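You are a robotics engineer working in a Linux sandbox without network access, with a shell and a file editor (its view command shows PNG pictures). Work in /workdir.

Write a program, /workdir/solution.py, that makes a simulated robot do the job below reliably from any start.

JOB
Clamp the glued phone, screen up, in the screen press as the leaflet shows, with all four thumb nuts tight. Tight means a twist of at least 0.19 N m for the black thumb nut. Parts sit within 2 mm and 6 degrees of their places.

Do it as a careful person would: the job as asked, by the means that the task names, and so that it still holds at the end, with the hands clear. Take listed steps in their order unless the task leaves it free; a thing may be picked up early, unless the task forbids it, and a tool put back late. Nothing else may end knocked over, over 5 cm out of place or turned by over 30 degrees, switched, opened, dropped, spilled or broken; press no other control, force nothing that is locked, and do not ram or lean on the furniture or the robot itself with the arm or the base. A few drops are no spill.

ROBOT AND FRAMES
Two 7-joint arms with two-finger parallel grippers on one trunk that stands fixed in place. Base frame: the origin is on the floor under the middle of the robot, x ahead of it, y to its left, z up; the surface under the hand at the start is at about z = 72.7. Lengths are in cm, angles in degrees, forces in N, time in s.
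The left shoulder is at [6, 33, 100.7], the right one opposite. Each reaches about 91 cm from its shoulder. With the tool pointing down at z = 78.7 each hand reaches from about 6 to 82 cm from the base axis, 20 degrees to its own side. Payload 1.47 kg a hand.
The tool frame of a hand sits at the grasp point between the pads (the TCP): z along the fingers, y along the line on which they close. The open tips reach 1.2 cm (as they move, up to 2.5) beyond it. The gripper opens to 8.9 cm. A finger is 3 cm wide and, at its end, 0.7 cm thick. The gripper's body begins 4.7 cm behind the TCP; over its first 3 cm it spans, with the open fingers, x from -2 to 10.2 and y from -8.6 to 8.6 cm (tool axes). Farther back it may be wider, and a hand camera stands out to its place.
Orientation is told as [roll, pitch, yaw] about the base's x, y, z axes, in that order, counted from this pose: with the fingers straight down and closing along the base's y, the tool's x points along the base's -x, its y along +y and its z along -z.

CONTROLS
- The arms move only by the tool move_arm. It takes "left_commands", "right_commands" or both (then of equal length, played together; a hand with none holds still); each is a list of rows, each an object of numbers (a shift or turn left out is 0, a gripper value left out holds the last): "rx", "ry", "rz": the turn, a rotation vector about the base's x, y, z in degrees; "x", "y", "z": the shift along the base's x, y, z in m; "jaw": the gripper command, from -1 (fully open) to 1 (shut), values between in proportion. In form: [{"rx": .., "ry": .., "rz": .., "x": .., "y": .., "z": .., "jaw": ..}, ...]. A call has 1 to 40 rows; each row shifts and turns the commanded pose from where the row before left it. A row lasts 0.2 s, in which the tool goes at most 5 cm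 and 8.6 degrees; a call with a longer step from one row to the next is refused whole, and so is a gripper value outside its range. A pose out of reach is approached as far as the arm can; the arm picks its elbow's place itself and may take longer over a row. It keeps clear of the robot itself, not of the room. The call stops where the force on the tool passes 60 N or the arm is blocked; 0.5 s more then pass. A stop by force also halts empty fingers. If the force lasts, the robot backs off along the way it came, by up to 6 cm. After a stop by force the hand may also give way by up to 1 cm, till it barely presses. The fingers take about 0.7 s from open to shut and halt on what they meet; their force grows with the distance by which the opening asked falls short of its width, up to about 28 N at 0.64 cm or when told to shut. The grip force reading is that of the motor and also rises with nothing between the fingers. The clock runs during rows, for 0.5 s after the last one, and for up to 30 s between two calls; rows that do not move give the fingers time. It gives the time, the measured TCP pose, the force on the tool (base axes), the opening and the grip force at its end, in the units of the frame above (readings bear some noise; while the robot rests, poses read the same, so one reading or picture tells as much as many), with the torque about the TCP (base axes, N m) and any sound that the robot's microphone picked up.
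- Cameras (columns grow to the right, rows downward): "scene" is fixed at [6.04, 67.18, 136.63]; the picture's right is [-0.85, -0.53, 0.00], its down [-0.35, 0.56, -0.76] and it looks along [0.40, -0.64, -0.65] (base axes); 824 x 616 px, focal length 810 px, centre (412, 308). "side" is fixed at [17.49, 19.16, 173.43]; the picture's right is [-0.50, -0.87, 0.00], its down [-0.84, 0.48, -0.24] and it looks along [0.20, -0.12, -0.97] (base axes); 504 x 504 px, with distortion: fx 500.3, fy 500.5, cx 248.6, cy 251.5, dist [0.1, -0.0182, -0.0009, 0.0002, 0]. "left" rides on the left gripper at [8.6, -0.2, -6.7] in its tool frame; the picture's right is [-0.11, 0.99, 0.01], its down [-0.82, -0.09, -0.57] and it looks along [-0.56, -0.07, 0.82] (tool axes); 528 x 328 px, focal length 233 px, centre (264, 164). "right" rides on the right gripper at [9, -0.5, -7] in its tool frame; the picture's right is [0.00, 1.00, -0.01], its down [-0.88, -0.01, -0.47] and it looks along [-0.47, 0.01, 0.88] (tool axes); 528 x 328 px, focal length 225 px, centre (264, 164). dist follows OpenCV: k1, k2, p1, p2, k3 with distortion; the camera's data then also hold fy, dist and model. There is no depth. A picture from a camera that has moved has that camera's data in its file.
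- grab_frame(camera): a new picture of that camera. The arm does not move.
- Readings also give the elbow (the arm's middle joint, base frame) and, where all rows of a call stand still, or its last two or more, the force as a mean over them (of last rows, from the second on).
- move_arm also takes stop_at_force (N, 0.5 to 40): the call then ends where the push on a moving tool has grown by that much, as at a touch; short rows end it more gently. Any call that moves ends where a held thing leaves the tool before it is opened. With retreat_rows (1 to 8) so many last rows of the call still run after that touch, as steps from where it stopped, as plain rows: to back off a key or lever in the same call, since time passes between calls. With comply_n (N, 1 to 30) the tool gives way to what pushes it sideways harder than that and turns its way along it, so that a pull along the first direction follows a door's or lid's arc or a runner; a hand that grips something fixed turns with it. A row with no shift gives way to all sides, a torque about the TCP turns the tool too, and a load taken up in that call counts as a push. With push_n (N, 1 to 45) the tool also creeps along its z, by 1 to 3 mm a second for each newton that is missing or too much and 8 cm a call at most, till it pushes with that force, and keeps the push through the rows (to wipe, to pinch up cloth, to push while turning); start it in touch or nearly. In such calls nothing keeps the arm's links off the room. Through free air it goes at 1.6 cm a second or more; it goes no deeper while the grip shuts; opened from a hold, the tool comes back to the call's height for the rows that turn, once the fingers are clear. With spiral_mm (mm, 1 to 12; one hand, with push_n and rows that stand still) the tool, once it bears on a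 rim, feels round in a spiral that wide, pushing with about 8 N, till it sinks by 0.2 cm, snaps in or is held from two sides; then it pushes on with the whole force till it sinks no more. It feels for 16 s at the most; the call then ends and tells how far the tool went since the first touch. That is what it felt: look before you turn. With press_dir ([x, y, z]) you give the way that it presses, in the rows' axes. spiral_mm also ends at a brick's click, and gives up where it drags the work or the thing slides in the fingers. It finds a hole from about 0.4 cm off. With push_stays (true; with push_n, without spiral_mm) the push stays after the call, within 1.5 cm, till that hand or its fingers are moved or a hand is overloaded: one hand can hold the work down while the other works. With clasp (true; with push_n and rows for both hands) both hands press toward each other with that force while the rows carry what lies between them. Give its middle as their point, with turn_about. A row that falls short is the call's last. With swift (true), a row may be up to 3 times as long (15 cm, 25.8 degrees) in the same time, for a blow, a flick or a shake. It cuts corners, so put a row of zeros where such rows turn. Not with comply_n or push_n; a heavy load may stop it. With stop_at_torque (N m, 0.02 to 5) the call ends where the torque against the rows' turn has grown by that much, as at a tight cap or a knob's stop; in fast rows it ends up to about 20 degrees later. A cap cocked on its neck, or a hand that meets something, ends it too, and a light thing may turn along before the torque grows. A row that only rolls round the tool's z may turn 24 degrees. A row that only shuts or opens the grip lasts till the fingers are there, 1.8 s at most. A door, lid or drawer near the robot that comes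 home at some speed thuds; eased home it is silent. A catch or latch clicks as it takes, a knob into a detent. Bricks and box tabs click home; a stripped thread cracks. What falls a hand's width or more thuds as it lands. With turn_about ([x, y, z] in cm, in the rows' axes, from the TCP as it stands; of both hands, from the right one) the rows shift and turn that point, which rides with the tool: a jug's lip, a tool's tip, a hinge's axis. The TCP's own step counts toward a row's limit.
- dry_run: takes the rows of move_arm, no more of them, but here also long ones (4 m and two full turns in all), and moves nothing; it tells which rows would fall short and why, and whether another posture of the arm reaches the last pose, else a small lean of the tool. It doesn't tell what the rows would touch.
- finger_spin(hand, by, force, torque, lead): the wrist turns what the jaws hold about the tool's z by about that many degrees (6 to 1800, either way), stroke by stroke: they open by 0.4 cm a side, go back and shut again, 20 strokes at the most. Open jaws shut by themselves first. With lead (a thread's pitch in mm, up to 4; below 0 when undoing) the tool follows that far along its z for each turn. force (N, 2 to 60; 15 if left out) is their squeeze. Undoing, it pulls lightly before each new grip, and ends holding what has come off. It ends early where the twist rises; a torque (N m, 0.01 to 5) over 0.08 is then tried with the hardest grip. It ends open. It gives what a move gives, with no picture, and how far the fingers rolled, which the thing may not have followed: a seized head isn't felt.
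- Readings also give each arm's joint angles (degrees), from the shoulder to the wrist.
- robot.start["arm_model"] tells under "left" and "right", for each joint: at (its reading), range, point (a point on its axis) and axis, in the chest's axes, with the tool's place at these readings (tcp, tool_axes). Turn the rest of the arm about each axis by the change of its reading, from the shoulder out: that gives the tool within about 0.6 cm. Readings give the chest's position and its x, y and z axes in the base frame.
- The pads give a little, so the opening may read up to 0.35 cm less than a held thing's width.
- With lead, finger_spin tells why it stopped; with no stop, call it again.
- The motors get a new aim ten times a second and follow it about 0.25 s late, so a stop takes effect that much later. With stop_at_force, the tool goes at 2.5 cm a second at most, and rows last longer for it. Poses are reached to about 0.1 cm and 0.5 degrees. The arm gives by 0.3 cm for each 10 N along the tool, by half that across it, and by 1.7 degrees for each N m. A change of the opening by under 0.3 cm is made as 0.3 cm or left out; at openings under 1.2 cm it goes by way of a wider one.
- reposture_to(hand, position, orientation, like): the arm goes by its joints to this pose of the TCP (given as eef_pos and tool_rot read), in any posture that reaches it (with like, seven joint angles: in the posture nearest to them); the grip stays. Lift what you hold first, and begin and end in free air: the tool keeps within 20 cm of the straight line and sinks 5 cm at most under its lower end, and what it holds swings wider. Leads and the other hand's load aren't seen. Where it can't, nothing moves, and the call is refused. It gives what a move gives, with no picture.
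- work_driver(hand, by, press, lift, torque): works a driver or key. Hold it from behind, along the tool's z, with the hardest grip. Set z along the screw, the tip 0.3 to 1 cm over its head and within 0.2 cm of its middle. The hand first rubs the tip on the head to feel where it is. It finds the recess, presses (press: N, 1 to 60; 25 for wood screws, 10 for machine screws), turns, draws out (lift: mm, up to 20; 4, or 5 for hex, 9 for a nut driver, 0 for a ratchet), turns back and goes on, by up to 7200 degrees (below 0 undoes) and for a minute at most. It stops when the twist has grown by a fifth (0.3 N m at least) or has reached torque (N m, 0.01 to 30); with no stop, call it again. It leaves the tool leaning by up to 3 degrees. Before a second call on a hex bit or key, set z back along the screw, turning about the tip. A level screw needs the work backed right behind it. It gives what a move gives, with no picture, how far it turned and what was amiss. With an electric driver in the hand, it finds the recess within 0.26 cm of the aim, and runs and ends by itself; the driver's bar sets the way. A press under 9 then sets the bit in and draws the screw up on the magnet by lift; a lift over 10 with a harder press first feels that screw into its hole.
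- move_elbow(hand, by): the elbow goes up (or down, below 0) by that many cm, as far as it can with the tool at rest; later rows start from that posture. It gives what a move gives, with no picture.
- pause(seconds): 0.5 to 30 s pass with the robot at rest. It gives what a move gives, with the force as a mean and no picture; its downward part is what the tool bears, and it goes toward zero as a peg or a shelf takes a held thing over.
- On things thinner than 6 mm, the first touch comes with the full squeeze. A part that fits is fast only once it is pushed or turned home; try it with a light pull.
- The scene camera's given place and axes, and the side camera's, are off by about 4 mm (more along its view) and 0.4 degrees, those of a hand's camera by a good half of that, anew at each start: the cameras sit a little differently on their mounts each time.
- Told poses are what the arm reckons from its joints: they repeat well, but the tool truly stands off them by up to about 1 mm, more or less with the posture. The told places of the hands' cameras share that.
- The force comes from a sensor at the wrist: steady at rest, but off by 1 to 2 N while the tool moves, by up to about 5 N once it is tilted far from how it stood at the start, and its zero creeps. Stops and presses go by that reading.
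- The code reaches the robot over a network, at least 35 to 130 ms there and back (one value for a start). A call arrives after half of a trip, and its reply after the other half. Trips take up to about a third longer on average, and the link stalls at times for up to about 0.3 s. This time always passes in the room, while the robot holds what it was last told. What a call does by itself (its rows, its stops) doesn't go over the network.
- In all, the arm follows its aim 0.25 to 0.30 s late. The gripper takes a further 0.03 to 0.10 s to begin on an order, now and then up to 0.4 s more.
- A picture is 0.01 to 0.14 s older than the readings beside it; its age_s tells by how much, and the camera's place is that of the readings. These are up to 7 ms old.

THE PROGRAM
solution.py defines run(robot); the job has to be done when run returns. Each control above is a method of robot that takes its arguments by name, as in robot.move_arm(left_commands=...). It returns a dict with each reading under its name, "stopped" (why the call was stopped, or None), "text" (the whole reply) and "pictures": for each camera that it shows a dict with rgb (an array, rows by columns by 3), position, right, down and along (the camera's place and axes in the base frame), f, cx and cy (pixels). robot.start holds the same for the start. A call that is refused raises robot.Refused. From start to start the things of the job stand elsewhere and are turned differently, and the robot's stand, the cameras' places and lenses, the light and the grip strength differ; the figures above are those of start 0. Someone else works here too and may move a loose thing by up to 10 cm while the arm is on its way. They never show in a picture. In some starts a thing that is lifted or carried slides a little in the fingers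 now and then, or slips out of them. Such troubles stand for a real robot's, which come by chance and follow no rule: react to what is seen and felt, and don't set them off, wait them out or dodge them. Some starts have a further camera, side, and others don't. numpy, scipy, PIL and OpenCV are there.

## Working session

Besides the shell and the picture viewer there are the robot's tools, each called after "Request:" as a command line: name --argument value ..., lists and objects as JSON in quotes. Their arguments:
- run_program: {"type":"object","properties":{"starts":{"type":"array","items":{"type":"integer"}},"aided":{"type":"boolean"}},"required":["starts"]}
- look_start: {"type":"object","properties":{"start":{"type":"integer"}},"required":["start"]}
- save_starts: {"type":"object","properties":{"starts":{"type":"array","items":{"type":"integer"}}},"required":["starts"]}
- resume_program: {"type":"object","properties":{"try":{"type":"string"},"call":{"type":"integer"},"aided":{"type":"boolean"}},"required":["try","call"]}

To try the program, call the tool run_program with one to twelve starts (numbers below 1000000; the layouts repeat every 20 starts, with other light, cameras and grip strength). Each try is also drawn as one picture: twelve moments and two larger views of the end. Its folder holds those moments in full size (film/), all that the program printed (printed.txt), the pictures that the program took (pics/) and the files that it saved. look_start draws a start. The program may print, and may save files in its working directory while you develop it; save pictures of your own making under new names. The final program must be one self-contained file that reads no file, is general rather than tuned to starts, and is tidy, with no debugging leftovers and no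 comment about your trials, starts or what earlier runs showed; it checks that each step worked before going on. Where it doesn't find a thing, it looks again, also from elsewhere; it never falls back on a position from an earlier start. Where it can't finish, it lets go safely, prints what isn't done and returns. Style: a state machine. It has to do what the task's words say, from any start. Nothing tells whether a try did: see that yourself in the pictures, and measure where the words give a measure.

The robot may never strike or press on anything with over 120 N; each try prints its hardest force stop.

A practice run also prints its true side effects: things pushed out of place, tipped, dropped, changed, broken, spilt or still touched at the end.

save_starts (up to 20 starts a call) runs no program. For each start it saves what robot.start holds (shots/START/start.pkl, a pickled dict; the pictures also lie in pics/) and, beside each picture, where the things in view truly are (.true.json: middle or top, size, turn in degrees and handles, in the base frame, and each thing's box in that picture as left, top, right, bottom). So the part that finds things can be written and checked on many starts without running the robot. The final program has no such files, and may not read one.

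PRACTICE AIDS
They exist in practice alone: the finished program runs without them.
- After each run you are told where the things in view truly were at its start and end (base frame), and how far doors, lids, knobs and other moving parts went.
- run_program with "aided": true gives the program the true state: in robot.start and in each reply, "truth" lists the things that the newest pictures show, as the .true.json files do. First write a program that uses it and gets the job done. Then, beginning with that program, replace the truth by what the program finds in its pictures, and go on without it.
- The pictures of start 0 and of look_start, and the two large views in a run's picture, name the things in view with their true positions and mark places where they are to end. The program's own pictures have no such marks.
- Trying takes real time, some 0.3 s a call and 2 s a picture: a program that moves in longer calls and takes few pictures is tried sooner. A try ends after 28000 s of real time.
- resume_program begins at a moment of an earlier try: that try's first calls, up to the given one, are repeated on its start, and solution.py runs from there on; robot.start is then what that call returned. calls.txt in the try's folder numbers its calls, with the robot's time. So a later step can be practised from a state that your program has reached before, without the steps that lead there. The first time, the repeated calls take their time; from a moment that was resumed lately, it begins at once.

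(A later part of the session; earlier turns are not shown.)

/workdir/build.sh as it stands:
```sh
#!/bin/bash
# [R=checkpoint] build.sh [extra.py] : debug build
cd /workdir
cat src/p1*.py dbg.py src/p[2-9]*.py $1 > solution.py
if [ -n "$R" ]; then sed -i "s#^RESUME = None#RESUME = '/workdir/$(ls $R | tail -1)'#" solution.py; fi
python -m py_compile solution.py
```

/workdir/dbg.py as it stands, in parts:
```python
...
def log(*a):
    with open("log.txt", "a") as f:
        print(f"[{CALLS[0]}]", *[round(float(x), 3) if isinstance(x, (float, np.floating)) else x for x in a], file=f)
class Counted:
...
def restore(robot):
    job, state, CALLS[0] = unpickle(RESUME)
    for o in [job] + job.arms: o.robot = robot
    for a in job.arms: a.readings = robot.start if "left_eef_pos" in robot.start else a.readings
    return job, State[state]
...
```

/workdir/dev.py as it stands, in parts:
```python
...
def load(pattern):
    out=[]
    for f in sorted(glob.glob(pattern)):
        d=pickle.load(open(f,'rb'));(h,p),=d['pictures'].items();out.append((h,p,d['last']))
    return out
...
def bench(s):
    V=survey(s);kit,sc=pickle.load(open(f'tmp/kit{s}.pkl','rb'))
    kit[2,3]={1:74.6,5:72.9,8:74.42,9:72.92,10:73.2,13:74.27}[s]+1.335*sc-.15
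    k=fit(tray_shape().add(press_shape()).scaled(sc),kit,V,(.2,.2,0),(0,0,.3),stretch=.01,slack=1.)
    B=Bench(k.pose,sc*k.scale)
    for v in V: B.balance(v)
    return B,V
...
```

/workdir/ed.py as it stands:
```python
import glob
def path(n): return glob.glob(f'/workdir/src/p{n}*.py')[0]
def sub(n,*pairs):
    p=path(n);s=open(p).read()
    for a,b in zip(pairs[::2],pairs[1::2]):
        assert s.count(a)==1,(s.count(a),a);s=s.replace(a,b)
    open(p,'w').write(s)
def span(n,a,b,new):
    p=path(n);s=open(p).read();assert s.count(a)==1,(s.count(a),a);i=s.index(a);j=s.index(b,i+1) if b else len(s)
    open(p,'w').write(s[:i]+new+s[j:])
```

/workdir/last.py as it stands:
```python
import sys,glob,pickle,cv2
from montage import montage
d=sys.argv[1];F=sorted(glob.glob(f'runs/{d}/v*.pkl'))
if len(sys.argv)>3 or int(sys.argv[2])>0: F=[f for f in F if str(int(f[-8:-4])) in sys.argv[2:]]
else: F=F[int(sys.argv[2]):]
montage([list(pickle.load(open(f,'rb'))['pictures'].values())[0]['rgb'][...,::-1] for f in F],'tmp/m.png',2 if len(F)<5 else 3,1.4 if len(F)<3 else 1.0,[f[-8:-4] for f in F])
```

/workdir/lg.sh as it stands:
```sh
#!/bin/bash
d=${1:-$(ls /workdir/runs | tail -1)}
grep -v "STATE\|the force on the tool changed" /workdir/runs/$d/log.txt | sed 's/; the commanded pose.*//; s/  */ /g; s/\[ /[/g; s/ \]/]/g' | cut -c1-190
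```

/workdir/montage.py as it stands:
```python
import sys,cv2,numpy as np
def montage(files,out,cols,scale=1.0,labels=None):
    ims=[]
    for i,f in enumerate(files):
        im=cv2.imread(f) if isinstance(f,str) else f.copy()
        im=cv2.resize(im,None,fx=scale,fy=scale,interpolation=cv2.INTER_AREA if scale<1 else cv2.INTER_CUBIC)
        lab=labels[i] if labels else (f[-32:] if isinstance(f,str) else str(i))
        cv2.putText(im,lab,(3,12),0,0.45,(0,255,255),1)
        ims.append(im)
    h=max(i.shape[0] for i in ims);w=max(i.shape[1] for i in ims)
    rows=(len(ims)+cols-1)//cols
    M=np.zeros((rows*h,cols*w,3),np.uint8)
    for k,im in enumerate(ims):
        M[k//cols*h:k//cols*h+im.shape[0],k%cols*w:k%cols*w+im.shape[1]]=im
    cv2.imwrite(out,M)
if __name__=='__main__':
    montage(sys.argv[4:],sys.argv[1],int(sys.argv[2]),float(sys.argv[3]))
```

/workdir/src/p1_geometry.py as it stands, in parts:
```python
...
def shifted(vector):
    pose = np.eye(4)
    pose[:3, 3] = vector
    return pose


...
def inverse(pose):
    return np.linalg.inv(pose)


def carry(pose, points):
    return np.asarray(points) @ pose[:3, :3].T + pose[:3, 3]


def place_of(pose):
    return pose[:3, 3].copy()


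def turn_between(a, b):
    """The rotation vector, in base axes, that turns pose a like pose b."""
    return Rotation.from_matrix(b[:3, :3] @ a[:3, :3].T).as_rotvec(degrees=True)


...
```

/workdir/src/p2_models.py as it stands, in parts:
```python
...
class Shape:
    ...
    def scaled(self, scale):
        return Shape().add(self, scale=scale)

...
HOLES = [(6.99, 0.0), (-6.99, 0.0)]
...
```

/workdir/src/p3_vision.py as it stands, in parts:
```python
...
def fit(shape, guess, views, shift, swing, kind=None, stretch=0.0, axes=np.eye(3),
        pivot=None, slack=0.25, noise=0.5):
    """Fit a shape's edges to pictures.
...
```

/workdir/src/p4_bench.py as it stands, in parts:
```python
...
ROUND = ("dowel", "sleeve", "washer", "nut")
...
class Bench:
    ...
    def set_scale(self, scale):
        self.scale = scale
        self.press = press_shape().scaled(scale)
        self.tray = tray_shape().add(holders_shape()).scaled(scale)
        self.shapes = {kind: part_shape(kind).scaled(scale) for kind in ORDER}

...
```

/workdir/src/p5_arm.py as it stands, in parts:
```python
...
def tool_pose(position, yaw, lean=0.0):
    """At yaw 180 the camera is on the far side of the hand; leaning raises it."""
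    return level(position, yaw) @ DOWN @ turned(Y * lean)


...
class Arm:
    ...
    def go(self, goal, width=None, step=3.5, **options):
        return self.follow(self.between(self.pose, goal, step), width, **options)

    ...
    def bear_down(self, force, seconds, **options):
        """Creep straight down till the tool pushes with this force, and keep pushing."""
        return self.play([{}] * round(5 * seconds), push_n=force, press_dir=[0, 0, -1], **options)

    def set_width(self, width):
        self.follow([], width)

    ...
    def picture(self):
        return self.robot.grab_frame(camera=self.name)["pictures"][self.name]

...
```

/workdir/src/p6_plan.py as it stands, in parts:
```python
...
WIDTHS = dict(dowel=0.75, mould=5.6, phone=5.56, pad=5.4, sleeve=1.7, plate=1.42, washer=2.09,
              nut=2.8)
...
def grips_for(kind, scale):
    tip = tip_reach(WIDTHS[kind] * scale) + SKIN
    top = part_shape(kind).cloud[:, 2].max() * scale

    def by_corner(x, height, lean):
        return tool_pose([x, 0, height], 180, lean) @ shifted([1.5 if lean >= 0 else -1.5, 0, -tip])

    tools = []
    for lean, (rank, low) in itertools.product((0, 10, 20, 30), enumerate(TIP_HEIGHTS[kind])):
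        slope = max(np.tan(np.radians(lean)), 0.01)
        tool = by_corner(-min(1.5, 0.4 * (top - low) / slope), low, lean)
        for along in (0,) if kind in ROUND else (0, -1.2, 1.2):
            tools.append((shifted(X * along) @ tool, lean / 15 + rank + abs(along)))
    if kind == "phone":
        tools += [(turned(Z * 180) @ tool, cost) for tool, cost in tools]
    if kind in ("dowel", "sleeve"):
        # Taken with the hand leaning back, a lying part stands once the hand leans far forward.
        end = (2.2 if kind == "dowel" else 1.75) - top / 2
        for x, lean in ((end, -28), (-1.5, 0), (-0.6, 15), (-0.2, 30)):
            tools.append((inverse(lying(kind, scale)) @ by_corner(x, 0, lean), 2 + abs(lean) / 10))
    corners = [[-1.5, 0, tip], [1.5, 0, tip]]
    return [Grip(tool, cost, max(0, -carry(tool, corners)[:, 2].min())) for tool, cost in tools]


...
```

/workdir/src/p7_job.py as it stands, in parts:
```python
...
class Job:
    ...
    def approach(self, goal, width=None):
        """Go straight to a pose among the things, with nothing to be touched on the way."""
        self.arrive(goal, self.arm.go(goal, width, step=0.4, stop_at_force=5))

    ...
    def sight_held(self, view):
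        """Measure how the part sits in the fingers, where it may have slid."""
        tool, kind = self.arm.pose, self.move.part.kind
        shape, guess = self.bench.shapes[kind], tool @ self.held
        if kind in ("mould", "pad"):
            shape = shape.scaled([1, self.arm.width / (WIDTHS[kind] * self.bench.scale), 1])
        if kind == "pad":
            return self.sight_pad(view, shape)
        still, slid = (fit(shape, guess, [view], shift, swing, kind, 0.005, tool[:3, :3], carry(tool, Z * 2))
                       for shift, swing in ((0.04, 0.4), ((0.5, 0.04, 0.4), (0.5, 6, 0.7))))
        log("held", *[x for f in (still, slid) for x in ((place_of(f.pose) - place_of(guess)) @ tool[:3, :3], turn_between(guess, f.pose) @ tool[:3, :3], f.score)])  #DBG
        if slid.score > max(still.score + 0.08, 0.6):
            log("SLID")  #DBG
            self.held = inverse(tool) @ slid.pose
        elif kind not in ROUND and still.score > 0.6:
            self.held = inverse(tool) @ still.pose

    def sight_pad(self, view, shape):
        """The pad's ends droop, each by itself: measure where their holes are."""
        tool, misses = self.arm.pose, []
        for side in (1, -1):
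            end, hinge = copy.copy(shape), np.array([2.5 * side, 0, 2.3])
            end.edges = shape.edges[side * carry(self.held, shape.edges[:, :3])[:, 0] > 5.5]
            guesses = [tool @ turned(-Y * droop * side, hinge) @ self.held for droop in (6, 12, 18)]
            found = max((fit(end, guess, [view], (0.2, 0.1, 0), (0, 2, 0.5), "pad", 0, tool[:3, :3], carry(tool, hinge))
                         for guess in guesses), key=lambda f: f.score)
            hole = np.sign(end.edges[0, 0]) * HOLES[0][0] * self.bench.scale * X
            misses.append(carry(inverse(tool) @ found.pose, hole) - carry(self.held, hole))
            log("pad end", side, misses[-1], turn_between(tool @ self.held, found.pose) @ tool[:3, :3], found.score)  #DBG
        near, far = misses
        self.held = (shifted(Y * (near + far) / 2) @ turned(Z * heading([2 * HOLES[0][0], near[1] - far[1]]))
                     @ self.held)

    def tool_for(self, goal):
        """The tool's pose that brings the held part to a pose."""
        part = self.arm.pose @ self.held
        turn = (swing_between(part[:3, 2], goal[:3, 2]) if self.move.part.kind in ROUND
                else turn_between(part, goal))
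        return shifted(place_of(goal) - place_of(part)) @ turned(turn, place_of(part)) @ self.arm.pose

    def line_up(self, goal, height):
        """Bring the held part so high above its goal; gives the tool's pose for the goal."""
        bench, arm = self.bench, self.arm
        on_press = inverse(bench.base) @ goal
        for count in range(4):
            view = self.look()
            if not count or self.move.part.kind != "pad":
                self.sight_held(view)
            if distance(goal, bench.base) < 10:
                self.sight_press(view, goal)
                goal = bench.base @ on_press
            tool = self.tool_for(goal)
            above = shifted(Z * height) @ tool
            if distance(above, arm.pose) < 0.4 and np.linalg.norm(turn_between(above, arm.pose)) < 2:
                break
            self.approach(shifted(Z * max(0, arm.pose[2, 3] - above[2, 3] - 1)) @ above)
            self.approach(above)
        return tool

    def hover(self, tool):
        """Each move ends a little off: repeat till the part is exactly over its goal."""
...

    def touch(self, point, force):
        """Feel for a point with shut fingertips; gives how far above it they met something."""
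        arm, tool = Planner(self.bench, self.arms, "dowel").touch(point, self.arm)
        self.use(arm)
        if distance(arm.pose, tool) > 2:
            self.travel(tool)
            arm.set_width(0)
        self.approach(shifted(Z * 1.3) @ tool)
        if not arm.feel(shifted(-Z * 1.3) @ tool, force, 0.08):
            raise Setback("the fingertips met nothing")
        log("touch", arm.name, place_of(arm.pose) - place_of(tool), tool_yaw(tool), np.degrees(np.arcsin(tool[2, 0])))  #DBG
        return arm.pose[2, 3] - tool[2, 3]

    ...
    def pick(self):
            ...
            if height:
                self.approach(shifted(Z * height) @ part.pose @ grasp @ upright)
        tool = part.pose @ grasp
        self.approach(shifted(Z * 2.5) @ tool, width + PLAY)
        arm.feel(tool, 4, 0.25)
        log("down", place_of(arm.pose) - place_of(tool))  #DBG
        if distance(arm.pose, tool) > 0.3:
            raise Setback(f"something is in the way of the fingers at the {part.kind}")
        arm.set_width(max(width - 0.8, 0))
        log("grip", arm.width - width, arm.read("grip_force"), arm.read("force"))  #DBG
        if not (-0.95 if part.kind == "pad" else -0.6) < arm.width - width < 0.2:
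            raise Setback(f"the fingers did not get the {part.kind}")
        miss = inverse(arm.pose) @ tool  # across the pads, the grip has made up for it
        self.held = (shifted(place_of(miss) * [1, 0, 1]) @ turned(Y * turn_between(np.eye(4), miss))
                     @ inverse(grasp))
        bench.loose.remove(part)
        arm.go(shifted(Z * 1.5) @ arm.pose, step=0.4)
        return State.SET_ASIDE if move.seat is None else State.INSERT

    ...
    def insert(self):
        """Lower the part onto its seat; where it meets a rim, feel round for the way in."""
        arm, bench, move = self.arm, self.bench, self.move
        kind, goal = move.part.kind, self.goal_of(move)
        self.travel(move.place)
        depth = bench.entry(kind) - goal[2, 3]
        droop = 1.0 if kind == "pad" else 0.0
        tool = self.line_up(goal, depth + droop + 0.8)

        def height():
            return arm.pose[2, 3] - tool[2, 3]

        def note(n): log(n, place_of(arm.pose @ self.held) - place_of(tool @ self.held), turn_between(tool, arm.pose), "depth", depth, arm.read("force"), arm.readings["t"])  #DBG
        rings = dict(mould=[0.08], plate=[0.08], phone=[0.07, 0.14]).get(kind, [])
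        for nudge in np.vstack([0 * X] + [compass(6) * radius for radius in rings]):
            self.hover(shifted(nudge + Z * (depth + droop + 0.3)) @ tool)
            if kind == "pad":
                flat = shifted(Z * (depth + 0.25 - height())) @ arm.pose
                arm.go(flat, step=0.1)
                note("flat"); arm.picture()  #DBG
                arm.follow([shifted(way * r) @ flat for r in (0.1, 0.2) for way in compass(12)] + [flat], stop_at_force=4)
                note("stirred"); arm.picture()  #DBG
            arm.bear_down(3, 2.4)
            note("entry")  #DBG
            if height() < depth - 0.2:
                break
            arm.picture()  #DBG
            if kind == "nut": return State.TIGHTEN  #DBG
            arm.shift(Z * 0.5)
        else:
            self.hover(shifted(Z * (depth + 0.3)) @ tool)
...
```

View /workdir/tmp/m.png

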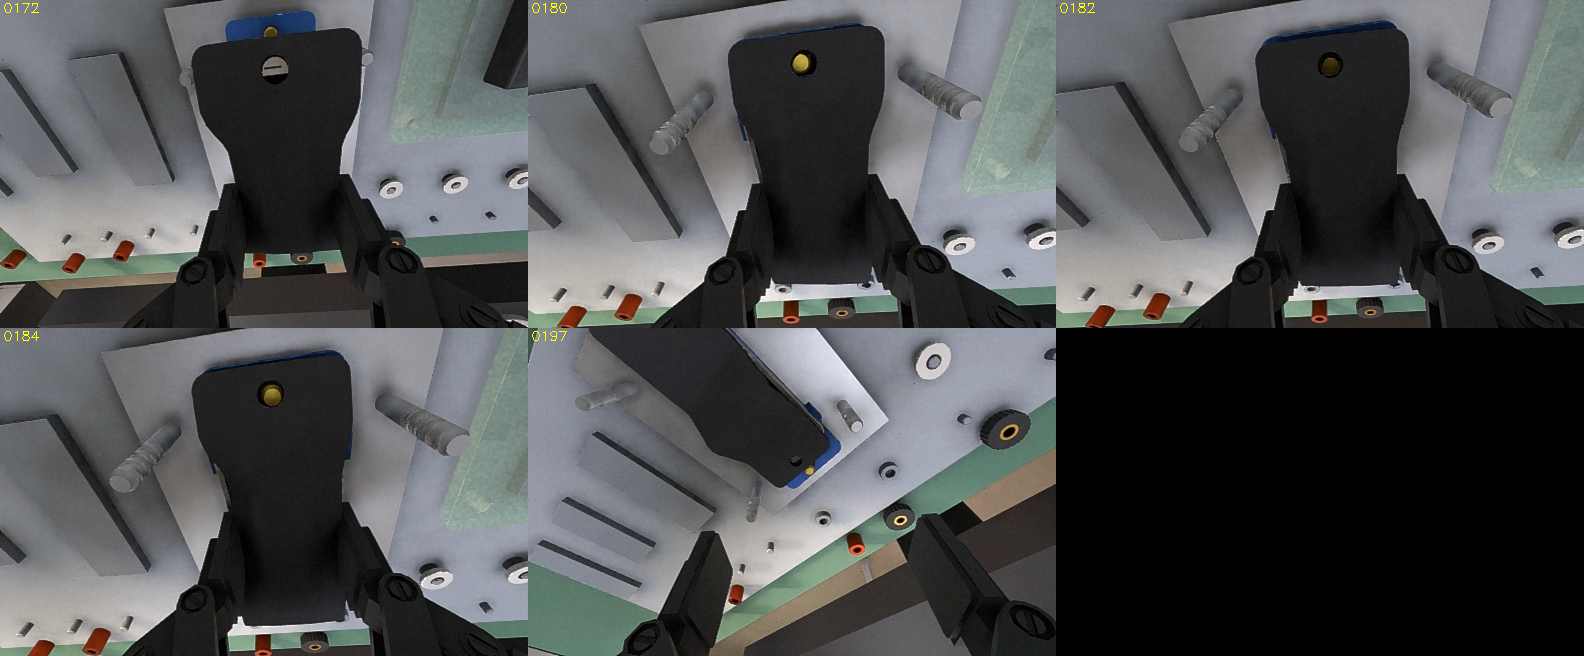

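```bash
cd /workdir && ./lg.sh 021_start0 | sed -n '/MOVE pad/,/check pad/p'; cat > x7.py <<'EOF'
def run(robot):
    robot = Counted(robot)
    job, state = restore(robot)
    job.bench.set_scale(job.bench.scale)
    R = job.arms[1]
    c = place_of(job.bench.base)
    side = tool_pose(c + [0, -19, 3.5], 270, 50)
    R.go(shifted(Z*10) @ side); R.go(side)
    log("side", place_of(R.pose) - place_of(side))
    job.pick()
    L = job.arm
    old = L.picture
    def pic():
        R.picture()
        return old()
    L.picture = pic
    job.insert()
    pic()
EOF
R='runs/021_start0/c0162*' ./build.sh x7.py
```

```text
[162] MOVE pad left 0.078 relays 0 [51.09 30.48 74.51] yaw/lean [179.74 -0.15 179.73 0.] seat 0 [49.71 0.53 78.24]
[164] seen [0.02 0.09 -0.1] 0.0 [0.96 0.96] [0. -0. 0.] 0.93
[166] seen [-0.04 0.01 0.] 0.0 [0.96 0.96] [-0. 0.01 0.] 0.928
[168] down [0.03 0.03 -0.05]
[169] grip -0.427 0.4 [-0.2 0.3 0.2]
[172] pad end 1 [-0.06 -0.02 -0.02] [-0. 0.24 -0.09] 0.652
[172] pad end -1 [0.28 0.03 1.56] [0. 20.37 -0.03] 0.75
[172] press [0.23 -0.02 0.] [-0.02 0.13 -0.04] 0.948 437
[175] press [-0.02 0.04 0.] [-0.06 0.09 -0.01] 0.939 672
[183] flat [0. -0.02 0.71] [0.3 -0. 0.1] depth 0.478 [0. -0.1 0.1] 345.4
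[185] stirred [0.09 -0.03 0.71] [0.3 -0. 0.1] depth 0.478 [-0.2 0. 0.] 351.5
[187] entry [0.1 -0.01 0.11] [0.2 -0. 0.1] depth 0.478 [-1. 0.8 2.8] 354.7
[188] sunk [0.11 -0.02 0.1] [0.1 -0.1 0.1] depth 0.478 [-1.5 0.6 5.1] 357.5
[194] press [-0.02 -0.03 0.] [-0.04 0.03 0.02] 0.961 876
[194] check pad [0.05 0.02 0.] [-0.16 2.05 0.04] 0.863 0.935
```

Request:
resume_program --try "021_start0" --call 162

```text
start 0: the program ran to its end; ended at 359 s after 31 calls; force stops 0; side effects: the hand isn't clear of sp plate; picture: runs/024_start0/film.png
truly, at the start (base frame, cm): brass dowel middle [40.8, 18.8, 74.8], turned 30.0 degrees; brass dowel middle [33.8, -16.8, 74.8], turned -158.0 degrees; blue mould middle [52.1, 14.2, 74.7], turned -86.0 degrees; glued phone middle [51.9, 22.0, 74.7], turned 90.0 degrees; foam pad middle [51.0, 30.6, 74.6], turned -90.0 degrees; clear pressure plate middle [54.8, -14.7, 75.7], turned 90.0 degrees; red stop sleeve middle [31.2, 4.5, 73.7], turned 5.0 degrees; white washer middle [42.0, -9.9, 74.5], turned 89.0 degrees; red stop sleeve middle [35.5, 20.7, 74.4], turned -158.0 degrees; white washer middle [41.9, -15.8, 74.5], turned 88.0 degrees; red stop sleeve middle [34.5, 37.0, 73.7], turned -9.0 degrees; white washer middle [41.8, -21.8, 74.5], turned -89.0 degrees; red stop sleeve middle [33.8, 28.3, 74.4], turned -11.0 degrees; white washer middle [41.8, -27.9, 74.5], turned -99.0 degrees; black thumb nut middle [33.8, -11.4, 74.2], turned -125.0 degrees; black thumb nut middle [46.8, -27.5, 74.2], turned 166.0 degrees
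truly, at the end (base frame, cm): brass dowel middle [42.8, 0.6, 75.3], turned -16.0 degrees; brass dowel middle [56.8, 0.5, 75.3], turned -135.0 degrees; blue mould middle [49.7, 0.5, 75.2], turned -91.0 degrees; glued phone middle [49.8, 0.5, 75.7], turned -90.0 degrees; foam pad middle [50.5, 0.5, 77.0], turned -90.0 degrees; clear pressure plate middle [54.8, -14.7, 75.7], turned 90.0 degrees; red stop sleeve middle [31.2, 4.5, 73.7], turned 5.0 degrees; white washer middle [42.0, -9.9, 74.5], turned 89.0 degrees; red stop sleeve middle [35.5, 20.7, 74.4], turned -158.0 degrees; white washer middle [41.9, -15.8, 74.5], turned 88.0 degrees; red stop sleeve middle [34.5, 37.0, 73.7], turned -9.0 degrees; white washer middle [41.8, -21.8, 74.5], turned -89.0 degrees; red stop sleeve middle [33.8, 28.3, 74.4], turned -11.0 degrees; white washer middle [41.8, -27.9, 74.5], turned -99.0 degrees; black thumb nut middle [33.8, -11.4, 74.2], turned -125.0 degrees; black thumb nut middle [46.8, -27.5, 74.2], turned 166.0 degrees
```

```bash
cd /workdir && ./lg.sh; ls runs/024_start0 | grep "^v"|tr '\n' ' '; python - <<'EOF'
import glob,pickle,cv2
from montage import montage
F=sorted(glob.glob('runs/024_start0/v*.pkl'))
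I=[];N=[]
for f in F:
    p=pickle.load(open(f,'rb'))['pictures']
    if 'right' in p: I.append(p['right']['rgb'][...,::-1]);N.append(f[-8:-4])
montage(I,'tmp/m.png',3,1.0,N)
EOF
```

```text
[164] side [-0. -0.03 -0.02]
[166] seen [0. 0.12 -0.1] 0.0 [0.98 0.96] [-0. -0. 0.] 0.961
[168] seen [-0.01 -0. 0.] 0.0 [0.97 0.96] [-0. 0. 0.] 0.922
[170] down [0.02 -0.01 0.01]
[171] grip -0.827 0.1 [0. 0.1 0.1]
[175] pad end 1 [-0.1 0.12 -0.28] [-0. 3.64 -0.09] 0.543
[175] pad end -1 [0.54 0.03 0.76] [0.01 9.82 -0.15] 0.796
[175] press [0.22 -0.03 0.] [-0.06 0.04 -0.03] 0.877 440
[179] press [0.02 0.02 0.] [-0.02 0.14 -0.03] 0.921 695
[181] flat [0.03 -0.01 0.8] [-0.1 0.1 0.07] depth 0.478 [0. 0.2 0.1] 345.2
[184] stirred [0.02 0.01 0.62] [-0.1 0.1 0.07] depth 0.478 [0.1 0.1 -0.1] 351.4
[187] entry [0.03 0. 0.13] [-0.1 0.1 0.07] depth 0.478 [1. -1.3 2.7] 354.7
v0166.pkl v0168.pkl v0174.pkl v0175.pkl v0178.pkl v0179.pkl v0182.pkl v0183.pkl v0185.pkl v0186.pkl v0188.pkl v0189.pkl v0192.pkl v0193.pkl 
```

View /workdir/tmp/m.png

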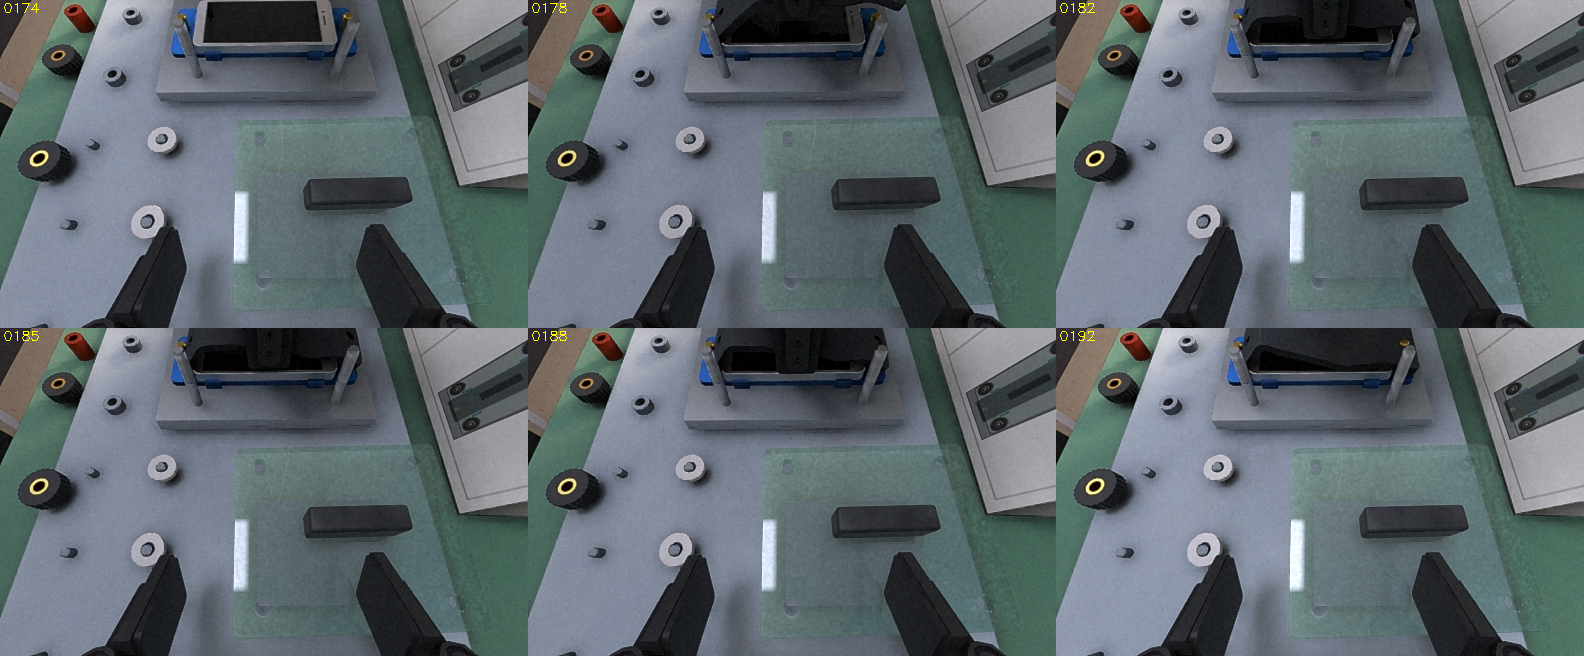

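```bash
cd /workdir && cat > x7.py <<'EOF'
def run(robot):
    robot = Counted(robot)
    job, state = restore(robot)
    job.bench.set_scale(job.bench.scale)
    R = job.arms[1]
    c = place_of(job.bench.base)
    side = tool_pose(c + [-2, -9, 10.5], 90, -55)
    L = job.arm
    sw = L.set_width
    L.set_width = lambda w: sw(w + 0.4 if w < 5 else w)
    job.pick()
    L.set_width = sw
    side = tool_pose(c + [-1, -12, 10.5], 90, -55)
    R.go(shifted(Z*10 - Y*10) @ side); R.go(side)
    log("side", place_of(R.pose) - place_of(side))
    old = L.picture
    def pic():
        R.picture()
        return old()
    L.picture = pic
    job.insert()
    pic()
EOF
R='runs/021_start0/c0162*' ./build.sh x7.py
cat > rv.py <<'EOF'
import glob,pickle,cv2,sys,os
from montage import montage
d=sorted(os.listdir('runs'))[-1]
F=sorted(glob.glob(f'runs/{d}/v*.pkl'))
I=[];N=[]
for f in F:
    p=pickle.load(open(f,'rb'))['pictures']
    if sys.argv[1] in p: I.append(p[sys.argv[1]]['rgb'][...,::-1]);N.append(f[-8:-4])
if len(sys.argv)>2:
    a,b,c,e=map(int,sys.argv[2:6]);k=528/(c-a);I=[cv2.resize(i[b:e,a:c],None,fx=k,fy=k,interpolation=cv2.INTER_CUBIC) for i in I]
I=[((i/255.)**0.6*255).astype('uint8') for i in I]
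montage(I,'tmp/m.png',3,1.0,N)
EOF
```

```text
(no output)
```

Request:
resume_program --try "021_start0" --call 162

```text
start 0: the program ran to its end; ended at 355 s after 31 calls; force stops 0; side effects: none; picture: runs/025_start0/film.png
truly, at the start (base frame, cm): brass dowel middle [40.8, 18.8, 74.8], turned 30.0 degrees; brass dowel middle [33.8, -16.8, 74.8], turned -158.0 degrees; blue mould middle [52.1, 14.2, 74.7], turned -86.0 degrees; glued phone middle [51.9, 22.0, 74.7], turned 90.0 degrees; foam pad middle [51.0, 30.6, 74.6], turned -90.0 degrees; clear pressure plate middle [54.8, -14.7, 75.7], turned 90.0 degrees; red stop sleeve middle [31.2, 4.5, 73.7], turned 5.0 degrees; white washer middle [42.0, -9.9, 74.5], turned 89.0 degrees; red stop sleeve middle [35.5, 20.7, 74.4], turned -158.0 degrees; white washer middle [41.9, -15.8, 74.5], turned 88.0 degrees; red stop sleeve middle [34.5, 37.0, 73.7], turned -9.0 degrees; white washer middle [41.8, -21.8, 74.5], turned -89.0 degrees; red stop sleeve middle [33.8, 28.3, 74.4], turned -11.0 degrees; white washer middle [41.8, -27.9, 74.5], turned -99.0 degrees; black thumb nut middle [33.8, -11.4, 74.2], turned -125.0 degrees; black thumb nut middle [46.8, -27.5, 74.2], turned 166.0 degrees
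truly, at the end (base frame, cm): brass dowel middle [42.8, 0.6, 75.3], turned -16.0 degrees; brass dowel middle [56.7, 0.4, 75.3], turned -134.0 degrees; blue mould middle [49.7, 0.5, 75.2], turned -91.0 degrees; glued phone middle [49.8, 0.5, 75.7], turned -90.0 degrees; foam pad middle [49.8, 0.5, 76.4], turned -90.0 degrees; clear pressure plate middle [54.9, -14.7, 75.7], turned 90.0 degrees; red stop sleeve middle [31.2, 4.5, 73.7], turned 5.0 degrees; white washer middle [42.0, -9.9, 74.5], turned 89.0 degrees; red stop sleeve middle [35.5, 20.7, 74.4], turned -158.0 degrees; white washer middle [41.9, -15.8, 74.5], turned 88.0 degrees; red stop sleeve middle [34.5, 37.0, 73.7], turned -9.0 degrees; white washer middle [41.8, -21.8, 74.5], turned -89.0 degrees; red stop sleeve middle [33.8, 28.3, 74.4], turned -11.0 degrees; white washer middle [41.8, -27.9, 74.5], turned -99.0 degrees; black thumb nut middle [33.8, -11.4, 74.2], turned -125.0 degrees; black thumb nut middle [46.8, -27.5, 74.2], turned 166.0 degrees
```

```bash
cd /workdir && ./lg.sh; python rv.py right 100 50 430 240
```

```text
[164] seen [0.02 0.1 -0.1] 0.0 [0.97 0.96] [-0. -0. 0.] 0.938
[166] seen [-0.03 0. 0.] 0.0 [0.97 0.95] [0.01 0. 0.] 0.958
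[168] down [-0. -0.04 -0.01]
[169] grip -0.427 0.2 [-0.3 0. 0.2]
[172] side [0.01 -0. 0.01]
[175] pad end 1 [-0.14 0.04 0.09] [-0. -1.19 -0.09] 0.655
[175] pad end -1 [0.24 -0.04 1.54] [-0.02 20.17 0.13] 0.751
[175] press [0.2 -0.02 0.] [-0.02 0.11 -0.02] 0.942 433
[179] press [0. 0.02 0.] [-0.01 0.2 -0.03] 0.923 670
[181] flat [-0.01 -0.03 0.77] [-0. 0.1 0.08] depth 0.478 [-0.2 0. 0.] 340.6
[184] stirred [-0. 0.01 0.72] [-0. 0.1 0.08] depth 0.478 [-0.3 0. 0.] 346.8
[187] entry [0.03 -0.01 0.07] [-0. 0.1 0.08] depth 0.478 [-1.7 1.3 4.6] 350.1
```

View /workdir/tmp/m.png

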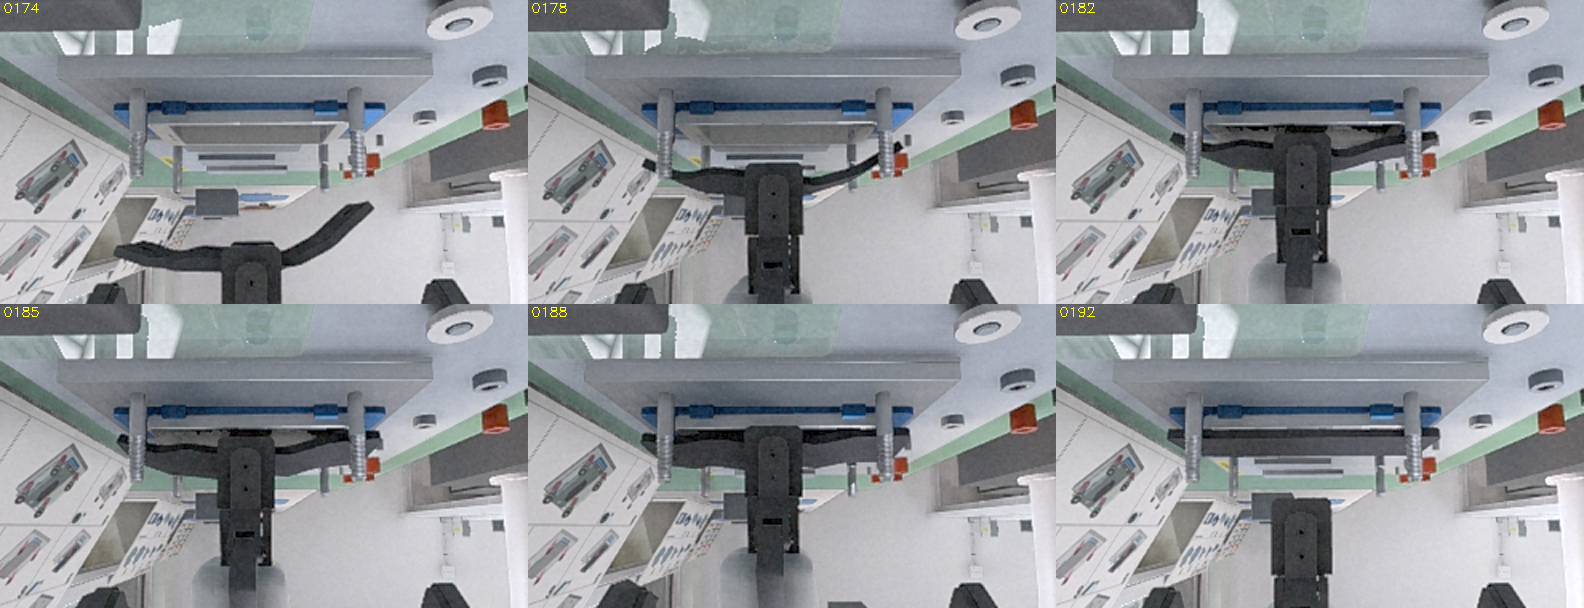

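```bash
cd /workdir && python - <<'EOF'
from ed import *
sub(6,'''        for along in (0,) if kind in ROUND else (0, -1.2, 1.2):
''','''        for along in (0,) if kind in ROUND else (1.2,) if kind == "pad" else (0, -1.2, 1.2):
''')
sub(7,'arm.set_width(max(width - 0.8, 0))','arm.set_width(max(width - (0.45 if part.kind == "pad" else 0.8), 0))',
'(-0.95 if part.kind == "pad" else -0.6) <','-0.6 <')
span(7,'        if kind in ("mould", "pad"):\n            shape = shape.scaled','        still, slid','''        if kind == "pad":
            return self.sight_pad(view)
        if kind == "mould":  # it gives in the grip
            shape = shape.scaled([1, self.arm.width / (WIDTHS[kind] * self.bench.scale), 1])
''')
span(7,'    def sight_pad(','    def tool_for','''    def sight_pad(self, view):
        """The pad bends: only the hole in its short end tells how far it has slid."""
        guess, end = self.arm.pose @ self.held, copy.copy(self.bench.shapes["pad"])
        hole = np.sign(self.held[0, 0]) * HOLES[0][0] * self.bench.scale * X
        end.edges = end.edges[np.abs(end.edges[:, 0] - hole[0]) < 1.2]
        found = fit(end, shifted(-Z * 0.3) @ guess, [view], (0.4, 0.05, 0.4), (0, 8, 0.3), "pad",
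                    axes=guess[:3, :3], pivot=carry(guess, hole))
        slid = (carry(inverse(guess) @ found.pose, hole) - hole)[0]
        log("pad end", carry(inverse(guess) @ found.pose, hole) - hole, turn_between(guess, found.pose) @ guess[:3, :3], found.score)  #DBG
        if found.score > 0.6 and abs(slid) > 0.2:
            self.held = self.held @ shifted(X * slid)

''')
sub(7,'''            if not count or self.move.part.kind != "pad":
                self.sight_held(view)
''','''            self.sight_held(view)
''','for count in range(4):','for _ in range(4):')
span(7,'        droop = 1.0 if kind','        def height():','''        tool = self.line_up(goal, depth + (4.0 if kind == "pad" else 0.8))
        if kind == "pad":
            self.drape(shifted(Z * depth) @ tool)

''')
span(7,'            self.hover(shifted(nudge + Z * (depth + droop','            arm.bear_down(3, 2.4)','''            self.hover(shifted(nudge + Z * (depth + 0.3)) @ tool)
            if kind == "pad": arm.picture()  #DBG
''')
sub(7,'''    def touch(self, point, force):''','''    def drape(self, tool):
        """Lay the pad's long, hanging end down beyond its dowel and draw it over that."""
        back = -np.sign(self.held[0, 0]) * (tool @ self.held)[:3, 0]
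        self.hover(shifted(Z * 4) @ tool)
        for out, up in ((2.2, 4.0), (2.2, 1.2), (0.15, 1.0)):
            self.approach(shifted(place_of(tool) + back * out + Z * up - place_of(self.arm.pose)) @ self.arm.pose)
            self.arm.picture()  #DBG

    def touch(self, point, force):''')
EOF
sed -i '/sw = L.set_width/d; /L.set_width =/d' x7.py; sed -i 's/^    job.pick()/    job.choose(); job.pick()/' x7.py
R='runs/021_start0/c0161*' ./build.sh x7.py
```

```text
(no output)
```

Request:
resume_program --try "021_start0" --call 161

```text
start 0: the program ran to its end; ended at 375 s after 56 calls; force stops 0; side effects: none; picture: runs/026_start0/film.png
truly, at the start (base frame, cm): brass dowel middle [40.8, 18.8, 74.8], turned 30.0 degrees; brass dowel middle [33.8, -16.8, 74.8], turned -158.0 degrees; blue mould middle [52.1, 14.2, 74.7], turned -86.0 degrees; glued phone middle [51.9, 22.0, 74.7], turned 90.0 degrees; foam pad middle [51.0, 30.6, 74.6], turned -90.0 degrees; clear pressure plate middle [54.8, -14.7, 75.7], turned 90.0 degrees; red stop sleeve middle [31.2, 4.5, 73.7], turned 5.0 degrees; white washer middle [42.0, -9.9, 74.5], turned 89.0 degrees; red stop sleeve middle [35.5, 20.7, 74.4], turned -158.0 degrees; white washer middle [41.9, -15.8, 74.5], turned 88.0 degrees; red stop sleeve middle [34.5, 37.0, 73.7], turned -9.0 degrees; white washer middle [41.8, -21.8, 74.5], turned -89.0 degrees; red stop sleeve middle [33.8, 28.3, 74.4], turned -11.0 degrees; white washer middle [41.8, -27.9, 74.5], turned -99.0 degrees; black thumb nut middle [33.8, -11.4, 74.2], turned -125.0 degrees; black thumb nut middle [46.8, -27.5, 74.2], turned 166.0 degrees
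truly, at the end (base frame, cm): brass dowel middle [42.8, 0.6, 75.3], turned -16.0 degrees; brass dowel middle [56.7, 0.4, 75.3], turned -134.0 degrees; blue mould middle [49.7, 0.5, 75.2], turned -91.0 degrees; glued phone middle [49.8, 0.5, 75.7], turned -90.0 degrees; foam pad middle [49.8, 0.5, 76.4], turned -90.0 degrees; clear pressure plate middle [54.9, -14.7, 75.7], turned 90.0 degrees; red stop sleeve middle [31.2, 4.5, 73.7], turned 5.0 degrees; white washer middle [42.0, -9.9, 74.5], turned 89.0 degrees; red stop sleeve middle [35.5, 20.7, 74.4], turned -158.0 degrees; white washer middle [41.9, -15.8, 74.5], turned 88.0 degrees; red stop sleeve middle [34.5, 37.0, 73.7], turned -9.0 degrees; white washer middle [41.8, -21.8, 74.5], turned -89.0 degrees; red stop sleeve middle [33.8, 28.3, 74.4], turned -11.0 degrees; white washer middle [41.8, -27.9, 74.5], turned -99.0 degrees; black thumb nut middle [33.8, -11.4, 74.2], turned -125.0 degrees; black thumb nut middle [46.8, -27.5, 74.2], turned 166.0 degrees
```

```bash
cd /workdir && ./lg.sh; python rv.py right 100 50 430 240
```

```text
[162] MOVE pad left 1.275 relays 0 [51.09 30.48 74.51] yaw/lean [179.74 -0.15 179.73 0.] seat 0 [50.91 0.53 78.24]
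[164] seen [0.03 0.1 -0.1] 0.0 [0.96 0.95] [-0. -0. 0.] 0.924
[166] seen [-0.05 0.01 0.] 0.0 [0.96 0.95] [0. -0. 0.] 0.942
[168] down [0.05 0.06 -0.03]
[169] grip -0.427 0.2 [-0.1 0.1 0.2]
[172] side [0.07 -0. -0.03]
[175] pad end [-0.19 -0.03 -0.06] [0. 12.78 0.15] 0.839
[175] press [0.2 -0.03 0.] [-0.04 0.26 -0.08] 0.948 547
[179] pad end [-0.18 0. -0.01] [0. 9.63 0.14] 0.801
[179] press [-0.04 0.03 0.] [0.01 0.46 0.] 0.935 641
[211] entry [0.08 0. 0.1] [0.1 -0. -0.05] depth 0.478 [-0.2 0. 3.3] 371.1
```

View /workdir/tmp/m.png

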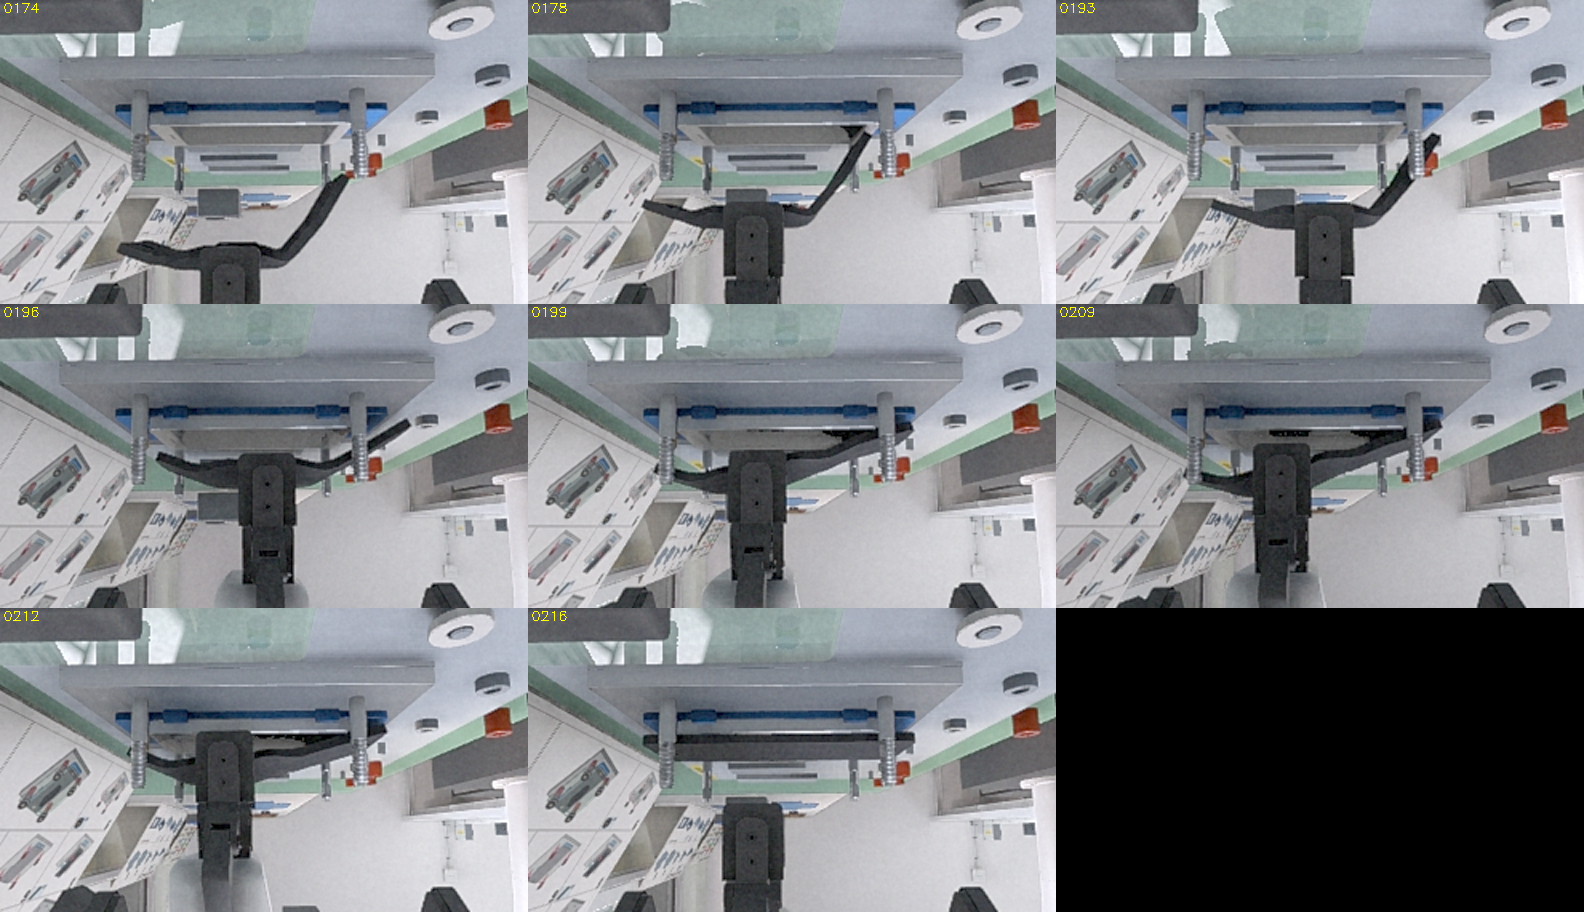

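```bash
cd /workdir && python - <<'EOF'
from ed import *
sub(7,'(4.0 if kind == "pad" else 0.8)','(5.5 if kind == "pad" else 0.8)','self.hover(shifted(Z * 4) @ tool)','self.hover(shifted(Z * 5.5) @ tool)',
'((2.2, 4.0), (2.2, 1.2), (0.15, 1.0))','((3.2, 5.5), (3.0, 1.4), (0.3, 1.0))','''            self.arm.picture()  #DBG

    def touch''','''
    def touch''')
EOF
R='runs/021_start0/c0161*' ./build.sh
```

```text
(no output)
```

Request:
resume_program --try "021_start0" --call 161

```text
start 0: the program ran to its end; ended at 390 s after 47 calls; force stops 0; side effects: sp foam is still touched; picture: runs/027_start0/film.png
truly, at the start (base frame, cm): brass dowel middle [40.8, 18.8, 74.8], turned 30.0 degrees; brass dowel middle [33.8, -16.8, 74.8], turned -158.0 degrees; blue mould middle [52.1, 14.2, 74.7], turned -86.0 degrees; glued phone middle [51.9, 22.0, 74.7], turned 90.0 degrees; foam pad middle [51.0, 30.6, 74.6], turned -90.0 degrees; clear pressure plate middle [54.8, -14.7, 75.7], turned 90.0 degrees; red stop sleeve middle [31.2, 4.5, 73.7], turned 5.0 degrees; white washer middle [42.0, -9.9, 74.5], turned 89.0 degrees; red stop sleeve middle [35.5, 20.7, 74.4], turned -158.0 degrees; white washer middle [41.9, -15.8, 74.5], turned 88.0 degrees; red stop sleeve middle [34.5, 37.0, 73.7], turned -9.0 degrees; white washer middle [41.8, -21.8, 74.5], turned -89.0 degrees; red stop sleeve middle [33.8, 28.3, 74.4], turned -11.0 degrees; white washer middle [41.8, -27.9, 74.5], turned -99.0 degrees; black thumb nut middle [33.8, -11.4, 74.2], turned -125.0 degrees; black thumb nut middle [46.8, -27.5, 74.2], turned 166.0 degrees
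truly, at the end (base frame, cm): brass dowel middle [42.8, 0.6, 75.3], turned -16.0 degrees; brass dowel middle [56.8, 0.5, 75.3], turned -134.0 degrees; blue mould middle [49.9, 0.6, 75.2], turned -90.0 degrees; glued phone middle [49.9, 0.6, 75.7], turned -90.0 degrees; foam pad middle [47.0, -0.4, 76.6], turned 56.0 degrees; clear pressure plate middle [54.9, -14.7, 75.7], turned 90.0 degrees; red stop sleeve middle [31.2, 4.5, 73.7], turned 5.0 degrees; white washer middle [42.0, -9.9, 74.5], turned 89.0 degrees; red stop sleeve middle [35.5, 20.7, 74.4], turned -158.0 degrees; white washer middle [41.9, -15.8, 74.5], turned 88.0 degrees; red stop sleeve middle [34.5, 37.0, 73.7], turned -9.0 degrees; white washer middle [41.8, -21.8, 74.5], turned -89.0 degrees; red stop sleeve middle [33.8, 28.3, 74.4], turned -11.0 degrees; white washer middle [41.8, -27.9, 74.5], turned -99.0 degrees; black thumb nut middle [33.8, -11.4, 74.2], turned -125.0 degrees; black thumb nut middle [46.8, -27.5, 74.2], turned 166.0 degrees
insert: the pad did not go down
```

```bash
cd /workdir; ./lg.sh | grep -v "held\|press \[\|seen\|down \["; python last.py $(ls runs | tail -1) -6
```

```text
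[162] MOVE pad left 1.275 relays 0 [51.09 30.48 74.51] yaw/lean [179.74 -0.15 179.73 0.] seat 0 [50.91 0.53 78.24]
[169] grip -0.427 0.2 [-0.1 0. 0.2]
[172] pad end [-0.65 -0.01 0.75] [-0. -3.55 0.02] 0.454
[175] pad end [-0.2 -0.03 0.72] [0. -1.02 0.05] 0.478
[195] entry [0.03 -0.12 0.71] [-0.4 0.2 0.04] depth 0.478 [-1. 0.3 3.3] 357.6
[206] spiral [0.01 -0.14 0.35] [-1.12 -0.56 -3.87] depth 0.478 [-0.6 -2. 7.9] 386.4
[207] sunk [-0. 0.02 0.43] [-1.51 -0.24 -3.57] depth 0.478 [0.4 -0.2 5.2] 389.5
[208] SETBACK the pad did not go down
```

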